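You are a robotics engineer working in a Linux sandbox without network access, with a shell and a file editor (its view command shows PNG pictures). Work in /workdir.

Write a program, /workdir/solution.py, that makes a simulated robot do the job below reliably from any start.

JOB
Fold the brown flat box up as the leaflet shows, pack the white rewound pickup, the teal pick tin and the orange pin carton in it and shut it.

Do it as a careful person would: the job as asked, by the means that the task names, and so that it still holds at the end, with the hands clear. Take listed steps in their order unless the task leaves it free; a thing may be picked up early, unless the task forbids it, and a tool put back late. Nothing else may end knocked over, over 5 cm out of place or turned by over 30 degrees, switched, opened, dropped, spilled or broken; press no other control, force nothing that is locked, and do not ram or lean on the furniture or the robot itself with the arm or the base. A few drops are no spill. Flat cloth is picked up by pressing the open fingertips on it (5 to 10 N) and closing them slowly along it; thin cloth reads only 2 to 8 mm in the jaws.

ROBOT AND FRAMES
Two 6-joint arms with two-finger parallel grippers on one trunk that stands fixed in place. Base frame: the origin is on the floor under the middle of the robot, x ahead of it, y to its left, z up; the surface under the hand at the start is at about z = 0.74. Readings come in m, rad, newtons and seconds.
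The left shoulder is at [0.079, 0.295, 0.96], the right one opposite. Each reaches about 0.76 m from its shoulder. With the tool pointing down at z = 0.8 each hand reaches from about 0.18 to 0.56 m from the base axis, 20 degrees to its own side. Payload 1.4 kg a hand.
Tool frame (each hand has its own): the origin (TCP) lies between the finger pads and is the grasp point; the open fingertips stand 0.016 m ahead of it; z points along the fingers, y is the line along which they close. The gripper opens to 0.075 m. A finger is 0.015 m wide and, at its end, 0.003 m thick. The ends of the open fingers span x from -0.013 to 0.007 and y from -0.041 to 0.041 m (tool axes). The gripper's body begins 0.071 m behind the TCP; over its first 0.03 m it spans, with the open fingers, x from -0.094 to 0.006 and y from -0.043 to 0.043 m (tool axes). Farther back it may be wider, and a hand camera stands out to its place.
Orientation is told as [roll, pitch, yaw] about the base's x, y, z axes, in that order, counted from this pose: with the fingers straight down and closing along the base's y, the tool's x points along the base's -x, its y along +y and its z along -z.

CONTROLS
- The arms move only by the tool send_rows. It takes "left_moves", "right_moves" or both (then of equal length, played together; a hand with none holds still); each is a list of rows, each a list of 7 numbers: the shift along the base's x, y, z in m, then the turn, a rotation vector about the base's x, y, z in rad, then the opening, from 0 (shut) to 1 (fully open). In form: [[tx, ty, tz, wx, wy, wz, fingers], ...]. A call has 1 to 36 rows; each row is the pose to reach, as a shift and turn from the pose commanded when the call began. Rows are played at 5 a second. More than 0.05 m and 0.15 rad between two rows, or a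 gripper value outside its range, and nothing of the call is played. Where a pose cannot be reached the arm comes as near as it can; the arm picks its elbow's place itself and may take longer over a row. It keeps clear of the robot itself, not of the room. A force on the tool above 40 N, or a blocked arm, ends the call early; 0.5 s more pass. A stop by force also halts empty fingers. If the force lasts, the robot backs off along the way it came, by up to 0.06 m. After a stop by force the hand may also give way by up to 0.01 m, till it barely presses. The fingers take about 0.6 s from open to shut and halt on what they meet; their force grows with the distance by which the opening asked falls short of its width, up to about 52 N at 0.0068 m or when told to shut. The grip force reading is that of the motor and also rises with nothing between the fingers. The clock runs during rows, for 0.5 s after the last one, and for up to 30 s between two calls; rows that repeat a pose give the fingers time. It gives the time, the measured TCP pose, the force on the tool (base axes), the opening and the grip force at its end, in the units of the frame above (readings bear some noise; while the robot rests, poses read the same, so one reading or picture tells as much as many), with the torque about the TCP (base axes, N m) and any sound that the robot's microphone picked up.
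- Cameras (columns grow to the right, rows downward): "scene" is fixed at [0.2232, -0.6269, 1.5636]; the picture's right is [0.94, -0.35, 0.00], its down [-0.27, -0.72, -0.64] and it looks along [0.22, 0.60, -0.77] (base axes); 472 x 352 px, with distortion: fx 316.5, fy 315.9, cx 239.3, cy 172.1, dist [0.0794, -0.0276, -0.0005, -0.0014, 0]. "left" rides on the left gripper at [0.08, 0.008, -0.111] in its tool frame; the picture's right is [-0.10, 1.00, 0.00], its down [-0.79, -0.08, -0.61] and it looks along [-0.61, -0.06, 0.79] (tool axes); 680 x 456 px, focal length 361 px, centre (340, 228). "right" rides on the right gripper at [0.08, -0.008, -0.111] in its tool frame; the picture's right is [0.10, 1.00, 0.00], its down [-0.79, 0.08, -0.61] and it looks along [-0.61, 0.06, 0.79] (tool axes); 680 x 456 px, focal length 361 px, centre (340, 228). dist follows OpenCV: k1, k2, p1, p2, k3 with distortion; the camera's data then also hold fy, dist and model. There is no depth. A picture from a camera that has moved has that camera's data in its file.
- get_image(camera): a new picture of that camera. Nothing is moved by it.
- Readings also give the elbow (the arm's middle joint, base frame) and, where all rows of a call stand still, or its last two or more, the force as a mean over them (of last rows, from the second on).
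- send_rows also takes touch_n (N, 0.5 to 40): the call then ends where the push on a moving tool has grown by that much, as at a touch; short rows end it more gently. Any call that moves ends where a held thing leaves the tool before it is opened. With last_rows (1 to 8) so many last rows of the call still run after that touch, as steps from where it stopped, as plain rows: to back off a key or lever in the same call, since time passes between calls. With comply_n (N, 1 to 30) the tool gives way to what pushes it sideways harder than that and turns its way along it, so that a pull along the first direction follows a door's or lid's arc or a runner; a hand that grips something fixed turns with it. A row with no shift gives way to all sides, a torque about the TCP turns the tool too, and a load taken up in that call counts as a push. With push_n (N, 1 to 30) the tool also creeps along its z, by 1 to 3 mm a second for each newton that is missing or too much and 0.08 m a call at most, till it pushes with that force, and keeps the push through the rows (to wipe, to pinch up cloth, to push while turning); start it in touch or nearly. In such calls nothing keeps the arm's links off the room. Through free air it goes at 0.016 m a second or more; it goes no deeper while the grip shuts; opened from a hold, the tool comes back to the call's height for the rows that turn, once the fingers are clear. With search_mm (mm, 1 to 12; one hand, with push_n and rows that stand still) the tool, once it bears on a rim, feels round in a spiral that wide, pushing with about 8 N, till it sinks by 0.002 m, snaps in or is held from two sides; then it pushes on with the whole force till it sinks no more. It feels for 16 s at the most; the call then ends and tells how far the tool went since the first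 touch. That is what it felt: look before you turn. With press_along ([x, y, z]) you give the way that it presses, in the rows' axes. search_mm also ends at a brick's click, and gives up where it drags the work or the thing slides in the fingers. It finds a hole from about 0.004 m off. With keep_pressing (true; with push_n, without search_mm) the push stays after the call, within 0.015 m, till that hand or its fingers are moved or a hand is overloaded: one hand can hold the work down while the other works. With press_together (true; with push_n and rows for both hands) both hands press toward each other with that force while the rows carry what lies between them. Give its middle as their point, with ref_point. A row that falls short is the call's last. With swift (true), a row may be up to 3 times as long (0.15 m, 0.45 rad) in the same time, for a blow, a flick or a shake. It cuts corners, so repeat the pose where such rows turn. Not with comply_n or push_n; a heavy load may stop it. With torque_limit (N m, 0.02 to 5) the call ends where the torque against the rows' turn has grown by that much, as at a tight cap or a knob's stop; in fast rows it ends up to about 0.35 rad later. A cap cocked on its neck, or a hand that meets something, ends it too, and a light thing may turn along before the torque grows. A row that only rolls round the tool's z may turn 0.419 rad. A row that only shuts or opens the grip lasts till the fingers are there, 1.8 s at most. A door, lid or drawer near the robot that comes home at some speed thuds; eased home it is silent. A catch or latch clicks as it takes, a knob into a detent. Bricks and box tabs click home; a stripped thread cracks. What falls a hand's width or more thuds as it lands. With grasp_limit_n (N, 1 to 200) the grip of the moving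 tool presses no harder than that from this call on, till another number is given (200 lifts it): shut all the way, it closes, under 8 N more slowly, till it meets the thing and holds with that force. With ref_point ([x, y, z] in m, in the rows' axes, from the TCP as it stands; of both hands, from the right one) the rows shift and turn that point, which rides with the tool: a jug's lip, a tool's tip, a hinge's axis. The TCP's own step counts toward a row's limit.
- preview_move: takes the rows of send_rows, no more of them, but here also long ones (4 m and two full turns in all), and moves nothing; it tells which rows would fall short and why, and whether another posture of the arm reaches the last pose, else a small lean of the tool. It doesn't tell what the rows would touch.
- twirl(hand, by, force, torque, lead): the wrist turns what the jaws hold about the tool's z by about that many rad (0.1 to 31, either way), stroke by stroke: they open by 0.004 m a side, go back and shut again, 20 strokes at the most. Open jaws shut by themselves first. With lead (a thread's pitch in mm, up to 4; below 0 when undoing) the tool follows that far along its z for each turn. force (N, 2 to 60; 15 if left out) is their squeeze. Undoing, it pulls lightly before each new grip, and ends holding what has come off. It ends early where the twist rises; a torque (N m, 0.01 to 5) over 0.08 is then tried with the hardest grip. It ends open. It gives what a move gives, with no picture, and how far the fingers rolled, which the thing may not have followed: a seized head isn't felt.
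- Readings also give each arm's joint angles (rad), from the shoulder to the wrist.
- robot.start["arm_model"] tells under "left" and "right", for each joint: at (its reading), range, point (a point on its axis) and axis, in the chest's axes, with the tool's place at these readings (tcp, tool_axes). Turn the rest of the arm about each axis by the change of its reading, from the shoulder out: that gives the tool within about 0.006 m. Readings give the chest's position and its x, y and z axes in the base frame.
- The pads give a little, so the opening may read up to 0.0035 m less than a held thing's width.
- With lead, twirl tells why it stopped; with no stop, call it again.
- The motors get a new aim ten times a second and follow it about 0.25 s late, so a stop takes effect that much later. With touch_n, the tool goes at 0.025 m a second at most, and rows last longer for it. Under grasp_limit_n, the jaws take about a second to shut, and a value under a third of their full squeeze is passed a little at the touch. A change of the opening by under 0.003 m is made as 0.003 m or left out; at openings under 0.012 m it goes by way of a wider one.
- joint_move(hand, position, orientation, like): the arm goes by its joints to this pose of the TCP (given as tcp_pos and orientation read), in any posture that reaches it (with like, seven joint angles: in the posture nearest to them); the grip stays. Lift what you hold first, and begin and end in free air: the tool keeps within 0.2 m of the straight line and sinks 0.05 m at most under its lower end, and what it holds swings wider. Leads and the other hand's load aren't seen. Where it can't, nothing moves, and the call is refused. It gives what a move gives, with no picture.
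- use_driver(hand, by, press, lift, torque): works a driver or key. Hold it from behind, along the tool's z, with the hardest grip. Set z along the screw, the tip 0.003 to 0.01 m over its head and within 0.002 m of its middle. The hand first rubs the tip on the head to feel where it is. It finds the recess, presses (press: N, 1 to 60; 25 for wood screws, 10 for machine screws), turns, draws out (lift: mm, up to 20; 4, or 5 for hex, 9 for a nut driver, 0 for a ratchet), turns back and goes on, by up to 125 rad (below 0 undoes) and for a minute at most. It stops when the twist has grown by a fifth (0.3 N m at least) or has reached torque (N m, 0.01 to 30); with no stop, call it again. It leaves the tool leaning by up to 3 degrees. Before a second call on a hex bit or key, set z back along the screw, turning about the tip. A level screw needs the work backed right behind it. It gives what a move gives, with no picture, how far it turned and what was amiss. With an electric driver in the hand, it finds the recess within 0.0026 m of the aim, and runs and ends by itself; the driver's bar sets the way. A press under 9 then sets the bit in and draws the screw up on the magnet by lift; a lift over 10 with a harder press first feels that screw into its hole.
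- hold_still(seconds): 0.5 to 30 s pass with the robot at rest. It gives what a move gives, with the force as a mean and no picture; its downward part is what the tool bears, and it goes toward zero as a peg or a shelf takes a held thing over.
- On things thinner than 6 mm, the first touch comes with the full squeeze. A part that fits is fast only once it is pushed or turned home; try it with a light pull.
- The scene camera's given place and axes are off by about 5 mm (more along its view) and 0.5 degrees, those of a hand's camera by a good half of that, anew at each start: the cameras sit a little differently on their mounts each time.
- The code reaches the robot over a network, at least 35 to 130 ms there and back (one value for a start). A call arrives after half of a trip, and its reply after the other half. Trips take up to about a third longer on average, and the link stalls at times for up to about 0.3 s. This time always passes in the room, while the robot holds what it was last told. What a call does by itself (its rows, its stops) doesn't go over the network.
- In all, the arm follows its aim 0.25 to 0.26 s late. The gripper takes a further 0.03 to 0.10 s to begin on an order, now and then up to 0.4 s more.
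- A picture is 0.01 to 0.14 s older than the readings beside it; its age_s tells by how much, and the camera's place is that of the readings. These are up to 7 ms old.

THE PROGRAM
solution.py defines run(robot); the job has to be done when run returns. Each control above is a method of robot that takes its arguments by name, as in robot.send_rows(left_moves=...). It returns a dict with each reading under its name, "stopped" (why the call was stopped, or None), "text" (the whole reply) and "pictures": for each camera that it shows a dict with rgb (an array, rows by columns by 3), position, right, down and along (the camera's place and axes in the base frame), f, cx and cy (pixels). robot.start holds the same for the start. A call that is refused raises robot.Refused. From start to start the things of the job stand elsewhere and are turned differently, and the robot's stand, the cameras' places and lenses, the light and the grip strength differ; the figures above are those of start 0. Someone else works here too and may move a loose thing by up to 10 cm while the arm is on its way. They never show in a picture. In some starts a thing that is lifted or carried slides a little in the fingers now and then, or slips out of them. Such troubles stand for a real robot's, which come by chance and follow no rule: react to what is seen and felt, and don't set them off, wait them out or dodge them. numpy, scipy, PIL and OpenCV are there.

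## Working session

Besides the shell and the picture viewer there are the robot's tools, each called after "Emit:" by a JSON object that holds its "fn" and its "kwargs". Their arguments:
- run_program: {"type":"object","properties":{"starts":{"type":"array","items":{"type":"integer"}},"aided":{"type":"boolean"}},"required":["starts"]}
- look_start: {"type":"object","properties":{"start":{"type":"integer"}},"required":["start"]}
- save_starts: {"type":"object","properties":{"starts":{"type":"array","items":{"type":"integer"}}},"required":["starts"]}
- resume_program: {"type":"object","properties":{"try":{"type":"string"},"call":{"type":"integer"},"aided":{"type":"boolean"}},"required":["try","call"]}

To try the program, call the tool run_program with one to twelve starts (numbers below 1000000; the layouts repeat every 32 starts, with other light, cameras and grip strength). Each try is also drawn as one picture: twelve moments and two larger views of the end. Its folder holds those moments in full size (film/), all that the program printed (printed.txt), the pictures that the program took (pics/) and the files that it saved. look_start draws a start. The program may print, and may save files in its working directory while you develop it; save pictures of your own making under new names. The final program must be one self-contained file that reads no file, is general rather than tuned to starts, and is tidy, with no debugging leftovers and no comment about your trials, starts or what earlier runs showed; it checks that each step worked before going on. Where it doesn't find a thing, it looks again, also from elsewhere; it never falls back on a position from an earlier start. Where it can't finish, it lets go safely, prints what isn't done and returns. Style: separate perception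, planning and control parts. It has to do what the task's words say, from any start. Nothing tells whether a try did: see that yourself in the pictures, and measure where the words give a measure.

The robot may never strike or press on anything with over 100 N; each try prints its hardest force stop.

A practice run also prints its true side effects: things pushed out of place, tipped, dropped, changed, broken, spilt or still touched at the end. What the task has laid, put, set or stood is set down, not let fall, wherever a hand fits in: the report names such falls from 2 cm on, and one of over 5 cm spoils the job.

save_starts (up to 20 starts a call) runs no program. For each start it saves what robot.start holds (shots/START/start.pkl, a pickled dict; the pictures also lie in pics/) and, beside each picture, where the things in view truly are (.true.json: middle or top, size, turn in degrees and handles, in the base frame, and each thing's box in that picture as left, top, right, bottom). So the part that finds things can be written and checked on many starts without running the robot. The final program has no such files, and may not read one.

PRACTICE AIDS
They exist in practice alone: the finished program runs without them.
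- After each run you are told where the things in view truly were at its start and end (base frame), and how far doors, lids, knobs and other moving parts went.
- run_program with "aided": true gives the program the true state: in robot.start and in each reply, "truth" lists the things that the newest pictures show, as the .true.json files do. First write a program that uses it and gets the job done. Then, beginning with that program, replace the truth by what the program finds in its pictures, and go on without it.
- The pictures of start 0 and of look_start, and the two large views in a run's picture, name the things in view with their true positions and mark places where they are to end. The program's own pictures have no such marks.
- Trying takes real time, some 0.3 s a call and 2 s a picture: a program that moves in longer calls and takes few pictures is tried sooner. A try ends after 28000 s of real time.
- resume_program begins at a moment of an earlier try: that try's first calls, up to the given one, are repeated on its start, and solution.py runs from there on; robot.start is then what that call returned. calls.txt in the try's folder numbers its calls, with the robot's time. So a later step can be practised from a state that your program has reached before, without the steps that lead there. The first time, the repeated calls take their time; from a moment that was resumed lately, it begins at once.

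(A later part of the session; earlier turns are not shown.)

```bash
cd /workdir; sed -n 1,420p dev/p4_run.py
```

```text
from p3_job import *  # DEV
# ============================================================================
# The job, step by step
# ============================================================================

ATTEMPTS = 7
SET_TIME = 4.5
FULL_GRIP = 200
ALL_ROUND = np.arange(0, 360, 5)
LATCHED = {"left side": 90, "right side": 90, "left front ear": 90, "right front ear": 90,
           "front": 89.5, "top": 81, "inner": 98}
SPRUNG_OPEN = {"back": 48, "lid": 48, "flap": 66}
VIEWS = {"side": (70, 0, 150), "ears": (70, 0, 150), "catch": (70, -60, 165), "roll": (70, -60, 165),
         "lip": (70, 120, 150), "back": (110, 100, 185), "wing": (80, 110, 200), "flap": (110, 100, 185),
         "shut": (120, 0, 170)}
FOLDS = {  # step: for each of its folds, the angles that it may have and those at which it is done
    "side": {"{} side": ((0, 120), (78, 112)), "{} front ear": ((-60, 10), (-60, 10)), "{} back ear": ((-60, 10), (-60, 10))},
    "ears": {"{} side": ((60, 112), (82, 112)), "{} front ear": ((-60, 110), (76, 104)), "{} back ear": ((-60, 110), (79, 104))},
    "catch": {"front": ((0, 80), (36, 95))},
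    "roll": {"front": ((0, 100), (82, 100)), "top": ((0, 100), (65, 100)), "inner": ((0, 110), (60, 110))},
    "lip": {"{} wing": ((0, 100), (28, 124))},
    "back": {"back": ((0, 70), (30, 70)), "lid": ((-12, 20), (-20, 32))},
    "wing": {"back": ((0, 70), (0, 90)), "lid": ((-12, 20), (-20, 32)), "{} wing": ((0, 124), (86, 124))},
    "flap": {"back": ((0, 70), (26, 70)), "lid": ((-12, 20), (-20, 32)), "flap": ((-20, 100), (52, 100))},
    "shut": {"back": ((20, 92), (80, 100)), "lid": ((-10, 96), (82, 110))},
}


def apart(first, second):
    """How far two poses of the box differ at its ends."""
    return np.linalg.norm(first[:2, 3] - second[:2, 3]) + 0.12 * abs(wrap(yaw_of(first) - yaw_of(second)))


class Job:
    def __init__(self, robot):
        self.rig = Rig(robot)
        self.chains = {hand: arm.chain for hand, arm in self.rig.arms.items()}
        self.box, self.table = None, None
        self.angles, self.last_seen, self.items, self.packed = {}, {}, {}, {}
        self.stages, self.tried = [], defaultdict(list)
        self.latched = self.lid_creased = False

    def note(self, *args):  # DEV
        pass  # DEV

    def ck(self, *args):  # DEV
        pass  # DEV

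    def record(self, *args):  # DEV
        pass  # DEV

    @property
    def layout(self):
        return Layout(self.chains, self.table, self.items)

    def own(self, hand):
        """The box's end that lies at a hand's side; and the other way round."""
        return hand if self.box[0, 1] > 0 else OTHER[hand]

    # ---- Looking

    def survey(self):
        """Finds the blank, and from close views of it how each arm's true pose differs from its readings."""
        rig = self.rig
        shots = [rig.shot_of(camera, picture) for camera, picture in rig.robot.start["pictures"].items()]
        rig.move(**{hand: [parked(hand)] for hand in HANDS}, step=0.045)
        for _ in range(ATTEMPTS):
            fits = self.view_blank(search_box(shots, on_table(0.4, 0.03, 0.0), {}, 0.26, ALL_ROUND, 0.006))
            self.box = calibrate(rig, [fit for fit in fits if fit.share > 0.6 and fit.count > 50])
            print("fits", [(fit.count, round(fit.share, 2)) for fit in fits])  # DEV
            if self.box is not None:
                break
            shots = [rig.look("scene")] + [fit.shot for fit in fits[-6:]]
        else:
            raise GiveUp("the flat box isn't to be found")
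        print("box", self.box[:2, 3] / MM, yaw_of(self.box) / DEG)  # DEV
        shots = [fit.shot for fit in fits]
        for shot in shots:
            shot.camera = rig.arms[shot.hand].true_camera(shot)
        for name in ITEMS:
            if not self.spot(name, shots):
                self.find(name)
        self.table = Table(shots, self.box, self.items)
        print("items", {name: (place[:2, 3] / MM).round() for name, place in self.items.items()}, self.table.edge)  # DEV

    def view_blank(self, guess):
        """Fits the flat blank to pictures from several postures of each arm."""
        fits = []
        for hand in HANDS:
            for view in survey_views(self.chains[hand], hand, guess[:2, 3]):
                self.rig.move(**{hand: [view]}, step=0.04, rest=1)
                shot = self.rig.look(hand)
                fit = fit_blank(shot, search_box([shot], guess, {}, 0.05, np.arange(-12, 13, 2)))
                if fit.share < 0.6:
                    fit = max(fit, fit_blank(shot, search_box([shot], guess, {}, 0.14, ALL_ROUND, 0.006)), key=BoxFit.merit)
                if fit.share > 0.8:
                    guess = on_table(*fit.box[:2, 3], yaw_of(fit.box))
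                fits.append(fit)
            self.rig.move(**{hand: [parked(hand)]}, step=0.04)
        return fits

    def spot(self, name, shots):
        """Notes where an item lies, if the pictures show it within the arms' reach."""
        sightings = [sighting for shot in shots for sighting in sight(shot, name, self.box)
                     if sighting.pose[0, 3] < 0.78 and abs(sighting.pose[1, 3]) < 0.44]
        if sightings:
            self.items[name] = min(sightings, key=lambda sighting: sighting.doubt).pose
        return bool(sightings)

    def find(self, name):
        """Looks over the table for an item."""
        for point in search_points(self.items.get(name, self.box)[:3, 3]) + [self.box[:3, 3]]:
            hand = min(HANDS, key=lambda hand: np.linalg.norm((point - self.chains[hand].points[0])[:2]))
            self.park(OTHER[hand])
            self.rig.fly({hand: table_view(self.chains[hand], hand, point)}, rest=1)
            if self.spot(name, [self.rig.look(hand)]):
                return
        raise GiveUp(f"the {name} isn't to be found")

    def inspect(self, hand, step, doubts=None):
        """Looks across the box and reads its pose and its folds anew, from another view if the first is poor."""
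        doubts = {name: span for name, span in (doubts or {}).items() if not (self.latched and name in LATCHED)}
        loose = [name for name in self.angles if not (self.latched and name in LATCHED)]
        spot, guesses = np.array(VIEWS[step]), [self.last_seen] + [{**self.angles, **SPRUNG_OPEN}] * ("lid" in doubts)
        for looker, shift in ((hand, (0, 0, 0)), (hand, (40, 0, 60)), (OTHER[hand], (20, 0, 40))):
            if looker != hand:
                self.stand_by(hand)
            view = box_view(self.chains[looker], looker, self.box, spot + shift, OPENING * (step == "shut"))
            self.rig.fly({looker: view}, rest=1, grip=FULL_GRIP)
            shot = self.rig.look(looker)
            fit = read_box(shot, self.box, self.angles, loose, doubts)
            for angles in guesses:
                if (fit.share < 0.9 or "lid" in doubts) and angles != self.angles:
                    fit = max(fit, read_box(shot, self.box, angles, loose, doubts), key=BoxFit.merit)
            self.record(step, loose, doubts, fit)  # DEV
            if looker != hand:
                self.stand_by(looker)
            if fit.count >= 40 and fit.share >= 0.55:
                break
        else:
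            raise GiveUp("the box isn't to be seen")
        self.box = on_table(*fit.box[:2, 3], yaw_of(fit.box))
        self.angles.update({name: fit.angles[name] / DEG for name in doubts})
        self.last_seen = dict(self.angles)
        for name in list(self.items):
            self.spot(name, [shot])
        return shot

    def doubts(self, hand, step):
        """The folds that a step works on, with the angles that they may have."""
        spans = {name.format(self.own(hand)): span for name, (span, _) in FOLDS[step].items()}
        return {**spans, "lid": (-10, 70)} if step in ("back", "flap") and self.lid_creased else spans

    def lacking(self, hand, step):
        """The folds of a step that aren't as they should be."""
        wanted = {name.format(self.own(hand)): span for name, (_, span) in FOLDS[step].items()}
        return [name for name, (low, high) in wanted.items() if not low <= self.angles.get(name, 0) <= high]

    # ---- Getting ready for a step

    def stand_by(self, *hands):
        self.rig.fly({hand: Way(within_reach(self.chains[hand], ready_way(self.box, hand).pose, parked(hand).pose))
                      for hand in hands})

    def park(self, *hands):
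        self.rig.fly({hand: parked(hand) for hand in hands})

    def withdraw(self):
        """Lets go of whatever the hands hold or press, and takes them clear of the box."""
        rig = self.rig
        widths = {hand: min(arm.width + 14 * MM, OPENING) if arm.width > 1.5 * MM else 0.0 for hand, arm in rig.arms.items()}
        rig.move(**{hand: [Way(arm.tool, arm.grip * OPENING)] for hand, arm in rig.arms.items()}, strict=False)
        rig.move(**{hand: [Way(None, widths[hand])] for hand in HANDS}, rest=2, grip=FULL_GRIP, strict=False)
        for hand, arm in rig.arms.items():
            below = TABLE_Z + 0.13 - apply(arm.tool, TIP)[2]
            if below > 0:
                back = backed_off(Way(arm.tool), 25)
                rig.move(**{hand: [back, raised(back, max(below / MM - 20, 0))]}, step=0.015, strict=False)
        self.stand_by(*HANDS)

    def sites(self, step, hand):
        print("  eases", step, [(role.site(self.chains, facing(self.box)).ease.tolist(), round(role.costs(self.chains, facing(self.box)[None]).min(), 1)) for role in roles_of(step, hand)])  # DEV
        return [role.site(self.chains, facing(self.box)) for role in roles_of(step, hand)]

    def arrange(self, stages, berth=0.0):
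        """Takes the box to where some stages are within reach, with a berth round the items, unless it lies well enough."""
        carriers = [hand for hand in HANDS if 70 < self.angles.get(hand + " side", 0) < 115]
        if carriers and self.box[0, 1] < 0.45:
            self.turn_round(OTHER[carriers[0]])
        layout = Layout(self.chains, self.table, self.items, berth)
        move = layout.best_place(self.box, self.angles, stages, carriers) if carriers else None
        if move:
            self.stand_by(*HANDS)
            self.carry(*move)

    def carry(self, goal, hand):
        """Draws the box over the mat by a standing side."""
        rig, grip = self.rig, roles_of("carry", hand)[0]
        print("carry", hand, goal[:2, 3] / MM, yaw_of(goal) / DEG)  # DEV
        self.inspect(hand, "side")
        site = grip.site(self.chains, self.box, goal)
        if self.angles.get(hand + " wing", 0) > 20:
            site.ease[2] = -18  # Out of the wing's way.
        rig.move(**{hand: [carrying_way(site, hand, height, 40) for height in (110, 70, 22)]})
        rig.move(**{hand: [carrying_way(site, hand, 22, 0)]}, rest=3, grip=25)
        self.note("gripped", hand)  # DEV
        sites = [Site(blend(self.box, goal, share), site.ease) for share in np.linspace(0, 1, 7)]
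        rig.move(**{hand: [carrying_way(site, hand, 27, 0) for site in sites] + [carrying_way(sites[-1], hand, 22, 0)]},
                 step=0.012, swing=0.06, rest=1)
        self.note("drawn", hand)  # DEV
        rig.move(**{hand: [carrying_way(sites[-1], hand, height, 36) for height in (22, 22, 110)]}, grip=FULL_GRIP)
        self.box = goal
        self.stand_by(hand)

    def turn_round(self, hand):
        """Lifts a blank that lies the wrong way round by its standing side, and sets it down with the lid away."""
        rig, side = self.rig, SIDE_OF[hand]
        self.park(OTHER[hand])
        self.inspect(hand, "side")
        self.ck("turn")  # DEV
        first, *sites = self.layout.best_turn(self.box, hand)[1]
        rig.move(**{hand: [lifting_way(first, hand, height, 40) for height in (110, 70, 22)]})
        rig.move(**{hand: [lifting_way(first, hand, 22)]}, rest=3, grip=40)
        self.note("gripped", hand)  # DEV
        held = inverse(lifting_way(first, hand, 22).pose) @ self.box
        try:
            rig.move(**{hand: [lifting_way(site, hand, 27) for site in (first, sites[0])]}, step=0.012, retries=0)
            rig.move(**{hand: [lifting_way(sites[0], hand, 22 + Layout.LIFT, 0, Layout.CANT)]}, step=0.012, swing=0.06, retries=0, rest=2)  # DEV
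            self.note("lifted", hand)  # DEV
            rig.move(**{hand: [lifting_way(site, hand, 22 + Layout.LIFT, 0, Layout.CANT) for site in sites]},
                     step=0.012, swing=0.06, retries=0)
            self.note("turned", hand)  # DEV
            rig.move(**{hand: [lifting_way(sites[-1], hand, 22)]}, step=0.008, retries=0, rest=1)
        finally:
            place = rig.arms[hand].tool @ held
            self.box = on_table(*place[:2, 3], yaw_of(place))
        self.note("down", hand)  # DEV
        rig.move(**{hand: [lifting_way(sites[-1], hand, height, 36) for height in (22, 22, 110)]}, grip=FULL_GRIP)
        self.stand_by(hand)

    def approach(self, step, ends, in_doubt):
        """Sees to it that the box lies where a step can be done, and gives the hand for it, which has had a look."""
        steps = self.stages[0][0]
        for _ in range(ATTEMPTS):
            self.arrange([(steps, ends), *self.stages[1:]])
            layout, before = self.layout, self.box
            hand = min(map(self.own, ends), key=lambda hand: layout.step_costs(facing(before)[None], steps, hand)[0])
            self.stand_by(OTHER[hand])
            self.inspect(hand, step, self.doubts(hand, step) if in_doubt else {})
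            if apart(before, self.box) < 15 * MM:
                break
        return hand

    # ---- Folding

    def touch_mat(self, hand, panel, hold):
        """Sets the fingertips down beside a panel. Its site takes on the height at which this hand finds the mat.

        Gives the height that they have in it, which is below zero where the panel overhangs the table.
        """
        rig, arm = self.rig, self.rig.arms[hand]
        touch = [panel.sliding(panel.BESIDE, -2, 0, down) for down in (0, 9, 9, 3)]
        rig.move(**{hand: [panel.sliding(panel.BESIDE, 100), panel.sliding(panel.BESIDE, 12)], hold.hand: [hold.over(100), hold.over(12)]})
        rig.move(**{hand: touch, hold.hand: hold.set_down()[2:]}, step=0.008)
        self.note("touch", hand)  # DEV
        height = panel.tip(arm)[2]
        if height > 7:
            raise Setback("the fingertips came down on something")
        if apply(panel.site.box, panel.tip(arm) * MM)[0] < self.table.edge + 4 * MM:
            return height
        if height < -3:
            rig.move(**{hand: [raised(way, height) for way in touch[1:]]})
            self.note("touch2", hand)  # DEV
        panel.site = panel.site.lifted(panel.tip(arm)[2])
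        return 0.0

    def meet_edge(self, hand, panel, hold):
        """Slides the fingertips over the mat against a flat panel's edge.

        Friction may leave them high on the edge, so they ease off and press down once more before they bite.
        """
        rig, arm = self.rig, self.rig.arms[hand]
        height, press = self.touch_mat(hand, panel, hold), panel.press
        counter = hold.down(-0.5 * press * panel.inward[:2])
        rig.move(**{hand: [panel.sliding(panel.BESIDE, height, 0, 0.15 * press), panel.sliding(6, height, 3, 0.2 * press),
                           panel.sliding(0, height, press, 0.35 * press)], hold.hand: [hold.down()] * 2 + [counter]}, step=0.005)
        self.note("push", hand)  # DEV
        for down in (0.15 * press, -1, -4):
            if panel.gap(arm) > 3:
                rig.move(**{hand: [panel.sliding(0, height, press, down)]})
                self.note("eased", hand)  # DEV
        if abs(panel.gap(arm)) > 7:
            raise Setback("the fingertips didn't meet the edge")
        rig.move(**{hand: [panel.sliding(0, height, *effort) for effort in ((2, 1), (2, 9), (press, 9), (press, 3))]})
        self.note("bite", hand)  # DEV
        if abs(panel.gap(arm)) > 7:
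            raise Setback("the fingertips rode over the edge")

    def catch_flap(self, hand, flap):
        """Lifts a flat panel by the friction on its edge. Gives the angle at which it will rest."""
        rig, arm = self.rig, self.rig.arms[hand]
        start, aim = flap.place_of(arm), 0.0
        for _ in range(7):
            short = flap.CATCH - flap.turned(start, arm)
            if short > 3:
                stride = max(short / 2, 5)
                rig.move(**{hand: [flap.caught(start, angle) for angle in steps(aim, aim + stride, 4)[1:]]}, rest=1)
                aim += stride
                self.note(f"caught {aim:.0f} {flap.turned(start, arm):.0f}", hand)  # DEV
        if not 30 < flap.turned(start, arm) < 80:
            raise Setback("the fingertips lost the edge")
        return 0.47 * flap.turned(start, arm)

    def fold_flap(self, hand, kind):
        """Creases a flat side or wing far past the angle at which it is to stay, since it springs back."""
        site, held, at_edge = self.sites(kind, hand)
        rig, flat, hold, end = self.rig, Flap(at_edge, hand, kind), Hold(held, OTHER[hand], kind), self.own(hand)
        rest = self.angles.get(f"{end} {flat.name}", 0)
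        if rest < 12:
            self.meet_edge(hand, flat, hold)
            rest = self.catch_flap(hand, flat)
        else:
            self.touch_mat(hand, flat, hold)
        flap = Flap(Site(flat.site.box, site.ease), hand, kind)
        rig.move(**{hand: [flat.sliding(flat.BESIDE, 0.6 * flat.depth), *flap.hook_and_turn(rest)], hold.hand: [hold.down()]}, step=0.012)
        self.note("peak", hand)  # DEV
        rig.wait(SET_TIME)
        rig.move(**{hand: flap.let_back()})
        rig.move(**{hold.hand: [hold.over(2), hold.over(85)]})
        self.stand_by(hold.hand)
        self.angles[f"{end} {flap.name}"] = 0.58 * flap.peak
        if kind == "side":
            self.angles.update({end + " front ear": -42, end + " back ear": -42})

    def turn_ears(self, hand):
        rig, side, lacking = self.rig, SIDE_OF[hand], self.lacking(hand, "ears")
        if hand + " front ear" in lacking:
            site, held = self.sites("front ear", hand)
            hold, angle = Hold(held, OTHER[hand], "front ear"), self.angles[hand + " front ear"]
            rig.move(**{hand: [site.way((side * 125, -70, 100))], hold.hand: hold.set_down()})
            if angle < 12:
                self.push_ear(site, hand, "front", angle - 12, 72, 10)
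            self.twist_ear(site, hand, np.clip(angle, 50, 70))
            rig.move(**{hand: [site.way((side * 125, 0, 85))], hold.hand: [hold.over(2), hold.over(70)]})
        site, held = self.sites("back ear", hand)
        hold = Hold(held, OTHER[hand], "back ear")
        rig.move(**{hand: [site.way((side * 125, 0, 85))], hold.hand: hold.set_down()})
        if hand + " back ear" in lacking:
            self.push_ear(site, hand, "back", self.angles[hand + " back ear"] - 12, 145, 86)
        nudge = [site.against(hand + " side", {hand + " side": angle}, (side * 128, 0), 0, (side * 20, 0), push)
                 for angle, push in ((70, 0), (94, 1.5))]
        rig.move(**{hand: [raised(nudge[0], 45), *nudge, nudge[1], nudge[0], raised(nudge[0], 50)]}, step=0.02)
        rig.move(**{hold.hand: [hold.over(2), hold.over(85)]})
        self.stand_by(hold.hand)
        self.angles.update({hand + " side": 90, hand + " front ear": 86, hand + " back ear": 84})

    def push_ear(self, site, hand, end, first, peak, last):
        start = ear_way(site, hand, end, first)
        self.rig.move(**{hand: [raised(start, 50), start] + [ear_way(site, hand, end, angle, 1.4)
                                                              for angle in steps(first + 10, peak, 14)]})
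        self.note(end, hand)  # DEV
        self.rig.wait(SET_TIME - 1)
        back = [ear_way(site, hand, end, angle) for angle in steps(peak - 15, last, 20)]
        self.rig.move(**{hand: back + [raised(back[-1], 50)]})

    def twist_ear(self, site, hand, first):
        """Takes a front ear that is part way in between the jaws, and creases it far past square.

        A hand that has to lean at first takes a new, upright grip on the way.
        """
        rig, start, upright = self.rig, ear_grip(site, hand, first, 68), Site(site.box)
        rig.move(**{hand: [raised(start, 55), start]})
        self.note("astride", hand)  # DEV
        rig.move(**{hand: [ear_grip(site, hand, first)]}, rest=3, grip=14)
        self.note("ear held", hand)  # DEV
        if site.ease[1] > 0:
            rig.move(**{hand: [ear_grip(site, hand, angle) for angle in steps(first, 78, 8)]
                        + [ear_grip(site, hand, 78, 14)] * 2 + [ear_grip(upright, hand, 78, 14)]})
            rig.move(**{hand: [ear_grip(upright, hand, 78)]}, rest=3)
            self.note("held anew", hand)  # DEV
            first = 78
        rig.move(**{hand: [ear_grip(upright, hand, angle) for angle in steps(first + 7, 152, 9)]})
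        self.note("twisted", hand)  # DEV
        rig.wait(SET_TIME - 1)
        rig.move(**{hand: [ear_grip(upright, hand, angle) for angle in steps(140, 87, 12)]})
        self.note("back", hand)  # DEV
        loose = ear_grip(upright, hand, 87, 24)
        rig.move(**{hand: [loose, loose, raised(loose, 55)]}, grip=FULL_GRIP)
        self.note("let go", hand)  # DEV

    def lift_front(self, hand):
        """Raises the front wall, its top and the inner wall as one, so that they stay about half way up."""
        site, held = self.sites("catch", hand)
        rig, arm, front, hold = self.rig, self.rig.arms[hand], Front(site, hand), Hold(held, OTHER[hand], "catch")
        first = self.angles.get("front", 0)
        if first < 7:
            self.meet_edge(hand, front, hold)
            first, up = 0, front.tip(arm)[2]
        else:
            up = -5
            start = front.caught(first, up, 0, 12)
            rig.move(**{hand: [raised(start, 80), start], hold.hand: hold.set_down()})
            rig.move(**{hand: [front.caught(first, up, 0, 2), front.caught(first, up)],
                        hold.hand: [hold.down(-0.5 * front.press * front.inward[:2])]}, step=0.008)
        self.note("hooked", hand)  # DEV
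        rig.move(**{hand: [front.caught(angle, up) for angle in (*steps(first, first + 15, 3), *steps(first + 21, 86, 6))]})
        self.note("up", hand)  # DEV
        if abs(front.gap(arm)) > 12:
            raise Setback("the finger lost the inner wall's edge")
        rig.wait(SET_TIME - 1)
        away = front.caught(48, up, 0, 14)
        rig.move(**{hand: [front.caught(angle, up, 5) for angle in (74, 62, 48)] + [front.caught(48, up, 0), away, raised(away, 70)],
                    hold.hand: [hold.down()]})
        rig.move(**{hold.hand: [hold.over(2), hold.over(90)]})
        self.stand_by(hold.hand)
        self.angles["front"] = 46

    def roll_front(self, hand):
        site, held = self.sites("roll", hand)
        rig, side, front, hold = self.rig, SIDE_OF[hand], Front(site, hand), Hold(held, OTHER[hand], "roll")
```

```bash
cd /workdir; sed -n 420,811p dev/p4_run.py
```

```text
        rig, side, front, hold = self.rig, SIDE_OF[hand], Front(site, hand), Hold(held, OTHER[hand], "roll")
        first = min(self.angles["front"] - 6, 40)
        start = front.pushed_up(first)
        rig.move(**{hand: [raised(start, 85), start], hold.hand: hold.set_down()})
        rig.move(**{hand: [front.pushed_up(angle, np.interp(angle, [40, 75], [0, 2.5])) for angle in steps(first + 7, 88, 8)]
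                    + [front.rolled(roll, 5) for roll in steps(10, 50, 10)]
                    + [front.rolled(roll, 6, 6) for roll in steps(60, 100, 10)]})
        self.note("rolled", hand)  # DEV
        rig.move(**{hold.hand: [hold.over(2), hold.over(15), hold.over(55, (-side * 20, 14)), hold.over(80, (-side * 90, 24))]})
        rig.move(**{hand: [front.rolled(roll, 7, 2) for roll in steps(110, 130, 10)]})
        self.note("r130", hand)  # DEV
        self.ck("r130")  # DEV
        self.latch_front(hand, front)
        self.stand_by(hold.hand)
        self.angles.update(LATCHED)

    def latch_front(self, hand, front):
        """The jaws squeeze the tabs over their slots, then ease off while pressing down so that the tabs drop in."""
        rig, arm = self.rig, self.rig.arms[hand]
        rig.move(**{hand: [front.rolled(roll, 2, -2) for roll in steps(140, 160, 10)]})
        height, rig.heard = front.site.tip_of(arm)[2], []
        for _ in range(6):
            rig.move(**{hand: [front.astride(height + 2, 14), front.astride(height + 6, 0)]}, rest=4, grip=FULL_GRIP)
            heard = list(rig.heard); self.note("squeeze", hand); rig.heard = heard  # DEV
            for grip in (22, 15, 10) if arm.width < 10 * MM else ():
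                if rig.clicks < 2:
                    rig.move(**{hand: [front.astride(height, 0, 20)]}, rest=3, grip=grip)
                    heard = list(rig.heard); self.note(f"latch {grip}", hand); rig.heard = heard  # DEV
            if rig.clicks >= 2:
                break
        self.latched = rig.clicks >= 2
        rig.move(**{hand: [front.astride(height, 0), front.astride(height, 34), front.astride(height, 34), front.astride(70, 34)]},
                 grip=FULL_GRIP)
        self.note("front", hand)  # DEV
        if self.latched:
            rig.move(**{hand: [front.on_top(z) for z in (70, 70, 55, 45)] + [front.on_top(46, 22)]}, rest=2)
            self.note("seating", hand)  # DEV
            rig.move(**{hand: [front.on_top(46)]})
        rig.move(**{hand: [front.on_top(100)]})
        self.note("seated", hand)  # DEV

    def clamp_front(self, hand):
        """The other hand takes hold of the front wall. Gives its way out again."""
        rig, holder, site = self.rig, OTHER[hand], Site(self.box)
        rig.move(**{holder: [clamp_way(site, holder, 100, 30), clamp_way(site, holder, 16, 30)]})
        rig.move(**{holder: [clamp_way(site, holder, 16, 0)]}, rest=2)
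        rig.move(**{holder: [clamp_way(site, holder, 16, 0, 8)]})
        return {holder: [clamp_way(site, holder, 16, width) for width in (0, 30, 30)] + [clamp_way(site, holder, 100, 30)]}

    def raise_back(self, hand):
        """Creases the back wall's foot by taking the lid past upright by a wing."""
        if self.angles.get("lid", 0) > 32:
            self.flatten_lid(hand)
        rig, lid, unclamp = self.rig, Lid(Site(self.box), hand), self.clamp_front(hand)
        first, rest = self.angles.get("back", 0), self.angles[lid.wing]
        wing = max(rest, lid.LIP_HOLD)
        rig.move(**{hand: [lid.by_lip(first, rest, 32, out=80), lid.by_lip(first, rest, 32)]})
        self.note("astride", hand)  # DEV
        rig.move(**{hand: [lid.by_lip(first, wing, 0)]}, rest=6, grip=14)
        self.note("lip held", hand)  # DEV
        if rig.arms[hand].width < 0.8 * MM:
            raise Setback("the jaws missed the wing")
        rig.move(**{hand: [lid.by_lip(angle, wing, 0, 3) for angle in steps(first + 6, 102, 6)]})
        self.note("up", hand)  # DEV
        rig.wait(SET_TIME)
        rig.move(**{hand: [lid.by_lip(angle, wing, 0) for angle in steps(95, 62, 8)]})
        rig.move(**{hand: [lid.by_lip(62, wing, 30, out=out) for out in (0, 0, 60)]}, grip=FULL_GRIP)
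        self.note("let go", hand)  # DEV
        rig.move(**unclamp)
        self.stand_by(OTHER[hand])
        self.angles.update(back=46, lid=22 * self.lid_creased)

    def take_wing(self, hand, lid, corner):
        """Gets a wing between the jaws and the lid upright. Gives the angle at which the wing is held.

        A flat wing is pushed up from behind first, since the wrist can't take on its slope.
        """
        rig, back, rest = self.rig, self.angles["back"] + 0.6 * self.angles["lid"], self.angles.get(lid.wing, 0)
        bracing = {corner.hand: [corner.down(), corner.down(), corner.down((0, 2))]}
        if rest < 24:
            wing, start = 0.0, lid.behind_wing(back, 60, gap=14)
            rig.move(**{hand: [backed_off(start, 50), start]})
            self.note("behind", hand, corner.hand)  # DEV
            rig.move(**{hand: [lid.behind_wing(angle, 60, np.interp(angle, [back, 90], [0, 2.5]))
                               for angle in steps(back, 90, 7)]}, **bracing)
            self.note("upright", hand, corner.hand)  # DEV
            rig.move(**{hand: [lid.behind_wing(90, width, 2.5) for width in steps(50, 0, 10)]}, rest=4, grip=FULL_GRIP)
        else:
            wing = max(rest, 50)
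            rig.move(**{hand: [lid.twisting(back, wing, 40, out) for out in (50, 0)]})
            self.note("astride", hand, corner.hand)  # DEV
            rig.move(**{hand: [lid.twisting(back, wing)]}, rest=4, grip=FULL_GRIP)
            self.note("pinched", hand, corner.hand)  # DEV
            rig.move(**{hand: [lid.twisting(angle, wing) for angle in steps(back, 90, 7)]}, **bracing)
        self.note("wing held", hand, corner.hand)  # DEV
        if rig.arms[hand].width < 0.8 * MM:
            raise Setback("the jaws missed the wing")
        return wing

    def twist_wing(self, hand):
        """Creases a wing of the upright lid far past square."""
        rig, lid, corner = self.rig, Lid(Site(self.box), hand), self.hold_corner(hand)
        first = self.take_wing(hand, lid, corner)
        rig.move(**{hand: [lid.twisting(90, angle) for angle in steps(first, lid.WING_PEAK, 7)]})
        self.note("twisted", hand, corner.hand)  # DEV
        rig.wait(SET_TIME + 2)
        rig.move(**{hand: [lid.twisting(90, angle) for angle in steps(150, 100, 12)] + [lid.twisting(angle, 100) for angle in (80, 70, 62)],
                    corner.hand: [corner.down((0, 2))] * 6 + [corner.down()]})
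        rig.move(**{hand: [lid.twisting(62, 100, 24, out) for out in (0, 0, 60)]})
        rig.move(**{corner.hand: corner.lift_off(10, 50)})
        self.note("let go", hand)  # DEV
        self.stand_by(corner.hand)
        self.angles.update({"back": 46, lid.wing: 0.57 * lid.WING_PEAK})

    def crease_flap(self, hand):
        rig, lid, unclamp = self.rig, Lid(Site(self.box), hand), self.clamp_front(hand)
        back, bend, peak = self.angles["back"], self.angles["lid"], lid.FLAP_PEAK
        upright, rest = 90 - back - bend, 0.57 * peak
        rig.move(**{hand: [lid.by_flap(back, bend, upright + 20, 72, 70), lid.by_flap(back, bend, upright, 72, 45),
                           lid.by_flap(back, bend, upright, 72)]})
        rig.move(**{hand: [lid.by_flap(back, bend, upright, 0)]}, rest=4)
        self.note("pinched", hand)  # DEV
        if rig.arms[hand].width < 0.8 * MM:
            raise Setback("the jaws missed the flap")
        rig.move(**{hand: [lid.by_flap(np.interp(angle, [upright, peak], [back, back - 10]), bend, angle, 0)
                           for angle in steps(upright + 10, peak, 10)]})
        self.note("peak", hand)  # DEV
        rig.wait(3)
        rig.move(**{hand: [lid.by_flap(back, bend, rest, width) for width in (0, 20, 20)] + [lid.by_flap(back, bend, rest, 20, 60)]})
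        self.note("flap", hand)  # DEV
        rig.move(**unclamp)
        self.stand_by(OTHER[hand])
        self.angles.update(back=back - 4, flap=rest)

    # ---- Packing

    def plan_packing(self, name):
        others = {other: place for other, place in self.items.items() if other != name}
        packing = Packing(Layout(self.chains, self.table, others), self.box, self.angles, name, self.items[name], self.packed)
        plan = packing.plan()
        if plan is None:
            raise Blocked("no hand can take it from where it lies")
        return packing, *plan

    def pack(self, name):
        """Sets an item down in the box. One that has fallen in is taken up again for that, if a hand fits."""
        for attempt in range(ATTEMPTS):
            try:
                if attempt:
                    self.find(name)
                self.ck(f"{name}_{attempt}")  # DEV
                self.pick_and_put(name)
            except Blocked as trouble:
                print(f"{name}: {trouble}")
                if not over_floor(self.box, self.items[name][:3, 3]):
                    self.arrange(self.stages, berth=(attempt + 1) * 25 * MM)
            except Setback as trouble:
                print(f"{name}: {trouble}")
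                self.note("setback", *HANDS)  # DEV
                self.withdraw()
                continue
            print("  in box", name, (inverse(self.box) @ self.items[name])[:2, 3] / MM)  # DEV
            if out_of_the_way(name, inverse(self.box) @ self.items[name]):
                self.packed[name] = inverse(self.box) @ self.items.pop(name)
                return
        raise GiveUp(f"the {name} can't be packed")

    def pick_and_put(self, name):
        rig = self.rig
        packing, hand, width, pick, put, route = self.plan_packing(name)
        self.park(OTHER[hand])
        self.stand_by(hand)
        view = raised(backed_off(Way(pick), 95), 15).pose
        rig.fly({hand: Way(within_reach(self.chains[hand], view, parked(hand).pose), OPENING)}, rest=1)
        before = self.items[name]
        if not self.spot(name, [rig.look(hand)]) or np.linalg.norm((self.items[name] - before)[:2, 3]) > 25 * MM:
            raise Setback("it isn't where it was")
        print(name, hand, (self.items[name] - before)[:2, 3] / MM)  # DEV
        packing, hand, width, pick, put, route = self.plan_packing(name)
        arm, wide = rig.arms[hand], min(width + packing.pick_play, OPENING)
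        rig.move(**{hand: [raised(Way(pick, wide), 70), raised(Way(pick, wide), 20)]})
        rig.move(**{hand: [Way(pick, wide)]}, step=0.008, rest=1)
        rig.move(**{hand: [Way(pick, 0.0)]}, rest=4, grip=18)
        self.note("picked", hand)  # DEV
        if not -5 * MM < arm.width - width < 3 * MM:
            raise Setback("the jaws didn't shut on it as they should")
        try:
            rig.move(**{hand: [Way(tool, 0.0) for tool in route]}, retries=0, rest=1)
            self.note("over", hand)  # DEV
            rig.move(**{hand: [raised(Way(put, 0.0), 12)]}, step=0.015, retries=0)
        except Setback:
            self.put_back(hand, name, pick, route)
            raise
        rig.move(**{hand: [Way(put, 0.0, -2 * Z)]}, step=0.006, retries=0, rest=1)
        self.note("put", hand)  # DEV
        loose = Way(put, arm.width + packing.PUT_PLAY + 2 * MM)
        rig.move(**{hand: [loose, loose, loose, raised(loose, 25), raised(loose, 90)]}, step=0.02)
        self.items[name] = packing.slot
        if not self.spot(name, [self.inspect(hand, "side")]):
            self.find(name)
        self.note("packed", hand)  # DEV

    def put_back(self, hand, name, pick, route):
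        """Sets an item that is still in the jaws down where it was. One that has slipped out is looked for below them."""
        rig, arm = self.rig, self.rig.arms[hand]
        rig.wait(1)
        if arm.width < 10 * MM:
            self.items[name] = on_table(*apply(arm.tool, TIP)[:2], 0.0)
            return
        rig.settle(hand)
        passed = min(range(len(route)), key=lambda index: np.linalg.norm((route[index] - arm.tool)[:2, 3]))
        rig.move(**{hand: [Way(tool, 0.0) for tool in (*route[passed::-1], pick)]}, step=0.015, retries=0, strict=False)

    # ---- Shutting

    def hold_corner(self, hand):
        """The other hand presses on the box's front corner."""
        corner = Hold(Site(self.box), OTHER[hand], "corner")
        self.rig.move(**{corner.hand: corner.set_down()})
        self.note("held", corner.hand)  # DEV
        if not corner.bears(self.rig.arms[corner.hand]):
            raise Setback("the holding fingers missed the box's corner")
        return corner

    def shut(self, hand):
        rig, lid, corner = self.rig, Lid(Site(self.box), hand), self.hold_corner(hand)
        back, bend, flap = self.angles["back"], self.angles["lid"], min(self.angles["flap"], 70)
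        start = lid.pushed_over(back, bend, flap, gap=14)
        upright = min(bend + (90 - back) * (0.25 if bend < 10 else 0.55), 56)
        self.lid_creased = True
        rig.move(**{hand: [backed_off(start, 70), start]})
        rig.move(**{hand: [lid.pushed_over(angle, np.interp(angle, [back, 90], [bend, upright]), flap,
                                           np.interp(angle, [back, 90], [0, 2.3])) for angle in steps(back, 90, 7)],
                    corner.hand: [corner.down(), corner.down(), corner.down((0, 2))]})
        self.note("upright", hand, corner.hand)  # DEV
        rig.move(**{hand: [lid.pushed_over(90, angle, flap, 2.3) for angle in steps(upright, 56, 6)],
                    corner.hand: [corner.down((0, 2))] * 3 + [corner.down()]}, rest=1)
        self.note("over", hand, corner.hand)  # DEV
        self.ck("over")  # DEV
        if not corner.bears(rig.arms[corner.hand]):
            raise Setback("the holding fingers slid off the box's corner")
        self.tuck(hand, lid, corner)
        self.stand_by(corner.hand)
        self.angles.update(back=88, lid=94, flap=86)

    def flatten_lid(self, hand):
        """Takes the crease out of a lid that has sprung open again, since it would close before the back wall is up."""
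        rig, lid, corner = self.rig, Lid(Site(self.box), hand), self.hold_corner(hand)
        back, bend, flap = self.angles["back"], self.angles["lid"], self.angles["flap"]
        start = lid.pushed_back(back, bend, flap, gap=14)
        rig.move(**{hand: [backed_off(start, 60), start]
                    + [lid.pushed_back(back * share, bend * share, flap, 2) for share in steps(1, 0, 0.1)]
                    + [lid.pushed_back(0, 0, flap, 6)]})
        self.note("flat", hand)  # DEV
        rig.wait(SET_TIME)
        back_up = [lid.pushed_back(angle, angle, flap, gap=angle / 2) for angle in steps(0, 18, 6)]
        rig.move(**{hand: back_up + [backed_off(back_up[-1], 70)]})
        rig.move(**{corner.hand: corner.lift_off(10, 50)})
        self.stand_by(corner.hand)
        self.note("let go", hand)  # DEV
        self.angles.update(back=8, lid=10)
        self.inspect(hand, "back")

    def dip_flap(self, hand, lid, angle, spot):
        """Bends the flap in with one fingertip till it is over the inside, and lowers it there. Gives the push that holds it.

        A fingertip too near the crease lets the flap come down on the front wall; one past its end catches it and jams.
        """
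        rig, arm = self.rig, self.rig.arms[hand]
        rest, lever = min(self.angles["flap"], 70), 34.0
        for _ in range(4):
            inward = 1.5
            bending = [lid.tucking(spot, angle, flap, np.interp(flap, [rest, 118], [-1.4, inward]), lever)
                       for flap in steps(rest - 4, 118, 7)]
            rig.move(**{hand: bending}, step=0.01, grip=20)
            for lid_angle in (angle, angle, 64, 68, 72):
                self.note(f"bent {lid.lag(arm).round(1)} {inward:.1f}", hand)  # DEV
                inward = np.clip(inward + 0.25 * lid.lag(arm)[1], 0, 4)
                rig.move(**{hand: [lid.tucking(spot, lid_angle, 118, inward, np.interp(lid_angle, [60, 72], [lever, 28]))]})
                if lid.lag(arm)[2] < -6:
                    break
            else:
                return inward
            self.note(f"blocked {lid.lag(arm).round(1)} {inward:.1f}", hand)  # DEV
            lever += -6 if lid_angle < 70 else 4
            rig.move(**{hand: bending[::-1]}, step=0.01)
        raise Setback("the flap doesn't go into the box")

    def tuck(self, hand, lid, corner):
        """Gets the flap into the box, draws the front finger out from behind it and presses the lid."""
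        rig, arm = self.rig, self.rig.arms[hand]
        angle, spot = lid.touched(arm)
        inward = min(self.dip_flap(hand, lid, angle, spot), 1.5)
        self.note(f"dipped {lid.lag(arm).round(1)}", hand)  # DEV
        rig.move(**{hand: [lid.tucking(spot, 73, 118, inward)]})
        rig.move(**{corner.hand: corner.lift_off(10, 50)})
        rig.move(**{hand: [lid.tucking(spot, 76, 118, inward)]})
        self.note(f"low {lid.lag(arm).round(1)}", hand)  # DEV
        width = arm.grip * OPENING / MM
        rig.move(**{hand: [lid.pressed(spot, lid_angle, tilt, width + wider, (0, -4))
                           for lid_angle, tilt, wider in ((77, 18, 5), (79, 10, 11), (82, 3, 17))]}, step=0.01, swing=0.06)
        self.note("peeled", hand)  # DEV
        rig.move(**{hand: [lid.pressed(spot, 86, -3, 62, (0, -4)), lid.pressed(spot, 90, -7, 62, (0, -10))]}, step=0.01)
        self.note("pressed", hand)  # DEV
        rig.wait(SET_TIME + 1)
        rest = lid.pressed(spot, 90, -7, 62)
        rig.move(**{hand: [rest, raised(rest, 12), raised(rest, 70)]}, step=0.01)
        self.note("shut", hand)  # DEV

    # ---- The whole job

    def begin(self):
        self.survey()
        first = self.own(self.layout.first_hand(self.box))
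        self.stages = [(("side",), (first,)), (("side",), (OTHER[first],)),
                       *[(("front ear", "back ear"), (hand,)) for hand in HANDS], (("catch",), HANDS), (("roll",), HANDS),
                       (("lip",), HANDS), (("back",), HANDS), *[(("wing",), (hand,)) for hand in HANDS],
                       (("flap",), HANDS), (("shut",), HANDS)]

    def next_stage(self):
        """Does the first stage that is left and looks whether it worked; if not, it stays first.

        Where either hand may do it, the other one takes over after three tries.
        """
        stage = (first, *_), ends = self.stages[0]
        step, tried, hand = "ears" if first == "front ear" else first, self.tried[stage], None
        if len(tried) >= ATTEMPTS:
            raise GiveUp(f"the step '{step}' fails")
        if len(tried) >= 3:
            ends = (min(ends, key=tried.count),)
        elif step == "back":
            ends = tuple(end for end in ends if not self.lacking(end, "lip")) or ends
        try:
            for name in Packing.PLACES if step == "shut" else ():
                if name not in self.packed:
                    self.pack(name)
            hand = self.approach(step, ends, in_doubt=bool(tried))
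            if not tried or self.lacking(hand, step):
                earlier = self.undone_before(step, hand)
                if earlier:
                    self.stages[:0] = earlier
                    return
                print(step, hand, len(tried))  # DEV
                self.ck(f"{step}{len(self.stages)}_{len(tried)}")  # DEV
                self.ACTIONS[step](self, hand)
                self.inspect(hand, step, self.doubts(hand, step))
            if self.lacking(hand, step):
                print(f"{step}: not yet as it should be: {', '.join(self.lacking(hand, step))}")
            else:
                self.stages.pop(0)
        except Setback as trouble:
            print(f"{step}: {trouble}")
            self.note("setback", *HANDS)  # DEV
            self.withdraw()
        tried.append(hand)

    def undone_before(self, step, hand):
        """The earlier stages that a failed try at this step has undone."""
        front, back, lid = (self.angles.get(name, 0) for name in ("front", "back", "lid"))
        if step == "roll" and front < 28:
            return [(("catch",), HANDS)]
        if step == "back" and self.lacking(hand, "lip"):
            return [(("lip",), (hand,))]
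        if step in ("wing", "flap", "shut") and back < 75 and (back < 26 or lid > 32):
            return [(("back",), HANDS)] + [(("flap",), HANDS)] * (step == "shut")
        return []

    ACTIONS = {"side": lambda job, hand: job.fold_flap(hand, "side"), "ears": turn_ears, "catch": lift_front,
               "roll": roll_front, "lip": lambda job, hand: job.fold_flap(hand, "lip"), "back": raise_back,
               "wing": twist_wing, "flap": crease_flap, "shut": shut}

    def left_to_do(self):
        steps = [steps[0] for steps, _ in self.stages] if self.box is not None else ["all"]
        return ", ".join(steps + [f"pack the {name}" for name in ITEMS if name not in self.packed])

    def finish(self):
        """Takes the hands clear of everything."""
        if self.box is not None:
            self.withdraw()
        self.rig.move(**{hand: [parked(hand)] for hand in HANDS}, step=0.04, strict=False)


def run(robot):
    job = Job(robot)
    try:
        job.begin()
        while job.stages:
            job.next_stage()
        print("The box is folded, packed and shut.")
    except (GiveUp, Setback, robot.Refused) as trouble:
        print(f"Giving up: {trouble}. Not done: {job.left_to_do()}.")
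    job.finish()
```

```bash
cd /workdir; cat dev/fake.py; cat tmp/wg6.py; cat tmp/sol_full.py; cat tmp/sol_res.py
```

```text
"""offline robot that tracks its aims perfectly; checks reach and clearances"""
from synth import *
import p4_run
class FakeRig(Rig):
    def __init__(s,start):
        s.arms={h:Arm(start,h) for h in HANDS}; s.heard=[]; s.t=0; s.worst={}; s.reply={'stopped':None}; s.job=None
        for a in s.arms.values(): a.aim=a.tool
    def wait(s,seconds=.5): s.t+=seconds
    def look(s,c): return None
    def settle(s,*h): pass
    def send(s,orders,grip):
        n=len(next(iter(orders.values()))); s.t+=n*.2+.7; j=s.job
        if grip==22: s.heard=['click click']
        if j: lay=j.layout; bp=box_points(j.angles,4); tree=cKDTree(apply(j.box,bp))
        for i in range(n):
            for h,o in orders.items():
                a=s.arms[h]; told,way=o[i]
                if np.linalg.norm(told[:3,3]-a.told[:3,3])>.05: s.worst['ROW']=-1
                if np.linalg.norm(turn_vector(told[:3,:3]@a.told[:3,:3].T))>.15: s.worst['TURN']=-1
                a.joints=a.order_for(way,a.joints)[1]; a.told=told; a.aim=way.pose; a.grip=way.width/OPENING; a.effort=way.effort; a.width=max(way.width,.001) if grip!=18 else s.job.w
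                s.low(h[0]+'sl',a.chain.slack(way.pose,way.width)*1000+8)
                if j:
                    P=hand_points(a.width); s.low(h[0]+'room',lay.room(way.pose[None],P)[0]*1000+6)
                    s.low(h[0]+'body',tree.query(apply(way.pose,P[P[:,2]<-.045]),distance_upper_bound=.03)[0].min()*1000)
            P={h:apply(a.aim,hand_points(a.grip*OPENING)) for h,a in s.arms.items()}
            s.low('hands',cKDTree(P['left']).query(P['right'],distance_upper_bound=.03)[0].min()*1000)
        return None,n-1
    def low(s,k,v): s.worst[k]=min(s.worst.get(k,99),v)
def fakejob(k):
    st=pickle.load(open(f'/workdir/shots/{k}/start.pkl','rb')); lay,B=synth(k)
    class J(p4_run.Job):
        def __init__(s): s.rig=FakeRig(st); s.chains=lay.chains; s.box=B; s.angles={}; s.lines=[]; s.table=lay.table; s.items={n:tpose(L[k][f]) for n,f in FULL.items()}; s.packed={}; s.latched=s.lid_creased=False; s.tried=defaultdict(list); s.stages=[]
        def survey(s): s.rig.move(**{h:[parked(h)] for h in HANDS}); s.rig.worst={}; s.rig.t=40; s.rig.job=s
        def inspect(s,hand,step,doubts=None): s.rig.fly({hand:box_view(s.chains[hand],hand,s.box,p4_run.VIEWS[step])}); s.note('view '+step,hand)
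        def plan_packing(s,name): r=super().plan_packing(name); s.w=r[2]; return r
        def meet_edge(s,h,p,hold): s.touch_mat(h,p,hold); s.rig.move(**{h:[p.sliding(0,0,p.press,9),p.sliding(0,0,p.press,3)]})
        def withdraw(s): raise GiveUp('setback '+s.out.getvalue().splitlines()[-1])
        def spot(s,*a): return True
        def ck(s,n): s.note(n); s.lines.append('\n   '+n) if s.lines and s.lines[-1][0]!='\n' else 0
        def carry(s,goal,hand): s.lines.append(f'>{hand[0]}{fmt(goal)}'); super().carry(goal,hand)
        def note(s,tag,*h):
            bad={k:round(v) for k,v in s.rig.worst.items() if v<8}; s.rig.worst={}
            if tag in('picked','over','lifted','turned','down') or tag[:5]=='drawn': bad={k:v for k,v in bad.items() if k[1:] not in('room','body')}
            if bad: s.lines.append(f'{tag}/{h[0][0] if h else ""}{bad}'.replace("'",''))
    return J()
if __name__=='__main__':
    import io,contextlib
    p4_run.sight=lambda *a:[]
    for k in map(int,sys.argv[1:]):
        j=fakejob(k)
        j.out=io.StringIO()
        with contextlib.redirect_stdout(j.out):
            try:
                j.begin()
                while j.stages: j.next_stage()
            except GiveUp as e: j.lines.append(f'GIVEUP {e} at {j.stages[0]}')
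        print(k,round(j.rig.t),' '.join(l for l in j.lines if l[0]!='\n'),flush=True)
import sys; sys.path.insert(0,'/workdir/dev')
from p3_job import *
import pickle
np.set_printoptions(precision=0,suppress=True,linewidth=200)
st=pickle.load(open('/workdir/shots/0/start.pkl','rb'))
ch={h:Chain(st,h) for h in HANDS}
for hand,boxes in (('left',[(386,27,-93),(366,111,-96),(373,76,-93),(333,115,-93),(300,66,-97),(360,-31,-103)]),('right',[(326,22,-77),(326,12,-77),(347,-4,-80),(347,-48,-80),(326,10,-77)])):
    B=np.array([on_table(x*MM,y*MM,w*DEG) for x,y,w in boxes]); l=Lid(Site(np.eye(4)),hand); print(hand,boxes)
    for nm,w in [(f'A out{o}',backed_off(l.behind_wing(46,60,gap=14),o)) for o in (0,50)]+[(f'B {b} {w} out{o}',l.twisting(b,w,40,o)) for b,w,o in ((46,50,0),(46,50,25),(46,50,50),(40,50,50),(46,80,0),(46,80,50),(90,0,0),(90,50,0),(90,80,0),(90,120,0),(90,163,0),(62,100,0),(62,100,60))]:
        T=B@w.pose; c=ch[hand]
        q=[c.solve(t,c.home) for t in T]
        print(f'  {nm:18}',np.minimum(c.slack(T,w.width)/MM,99),np.array([m for _,m in q])/MM, [int(np.argmin(np.minimum(j-c.limits[:,0],c.limits[:,1]-j)))+1 for j,_ in q])
import sys; sys.path.insert(0,'/workdir/dev')
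from h import *
import p4_run

@main
def run(robot):
    j=devjob(robot); j.begin(); j.ck('s0')
    while j.stages: j.next_stage()
    j.finish(); j.note('end')
    print('DONE')
import sys; sys.path.insert(0,'/workdir/dev')
from h import *
import p4_run
RUN,CK,N='100_start46','wing4_0',4
@main
def run(robot):
    j=devjob(robot,RUN,CK); n=len(j.stages); t0={k:len(v) for k,v in j.tried.items()}
    while j.stages and len(j.stages)>n-N and all(len(v)-t0.get(k,0)<2 for k,v in j.tried.items()): j.next_stage()
    print('DONE')
```

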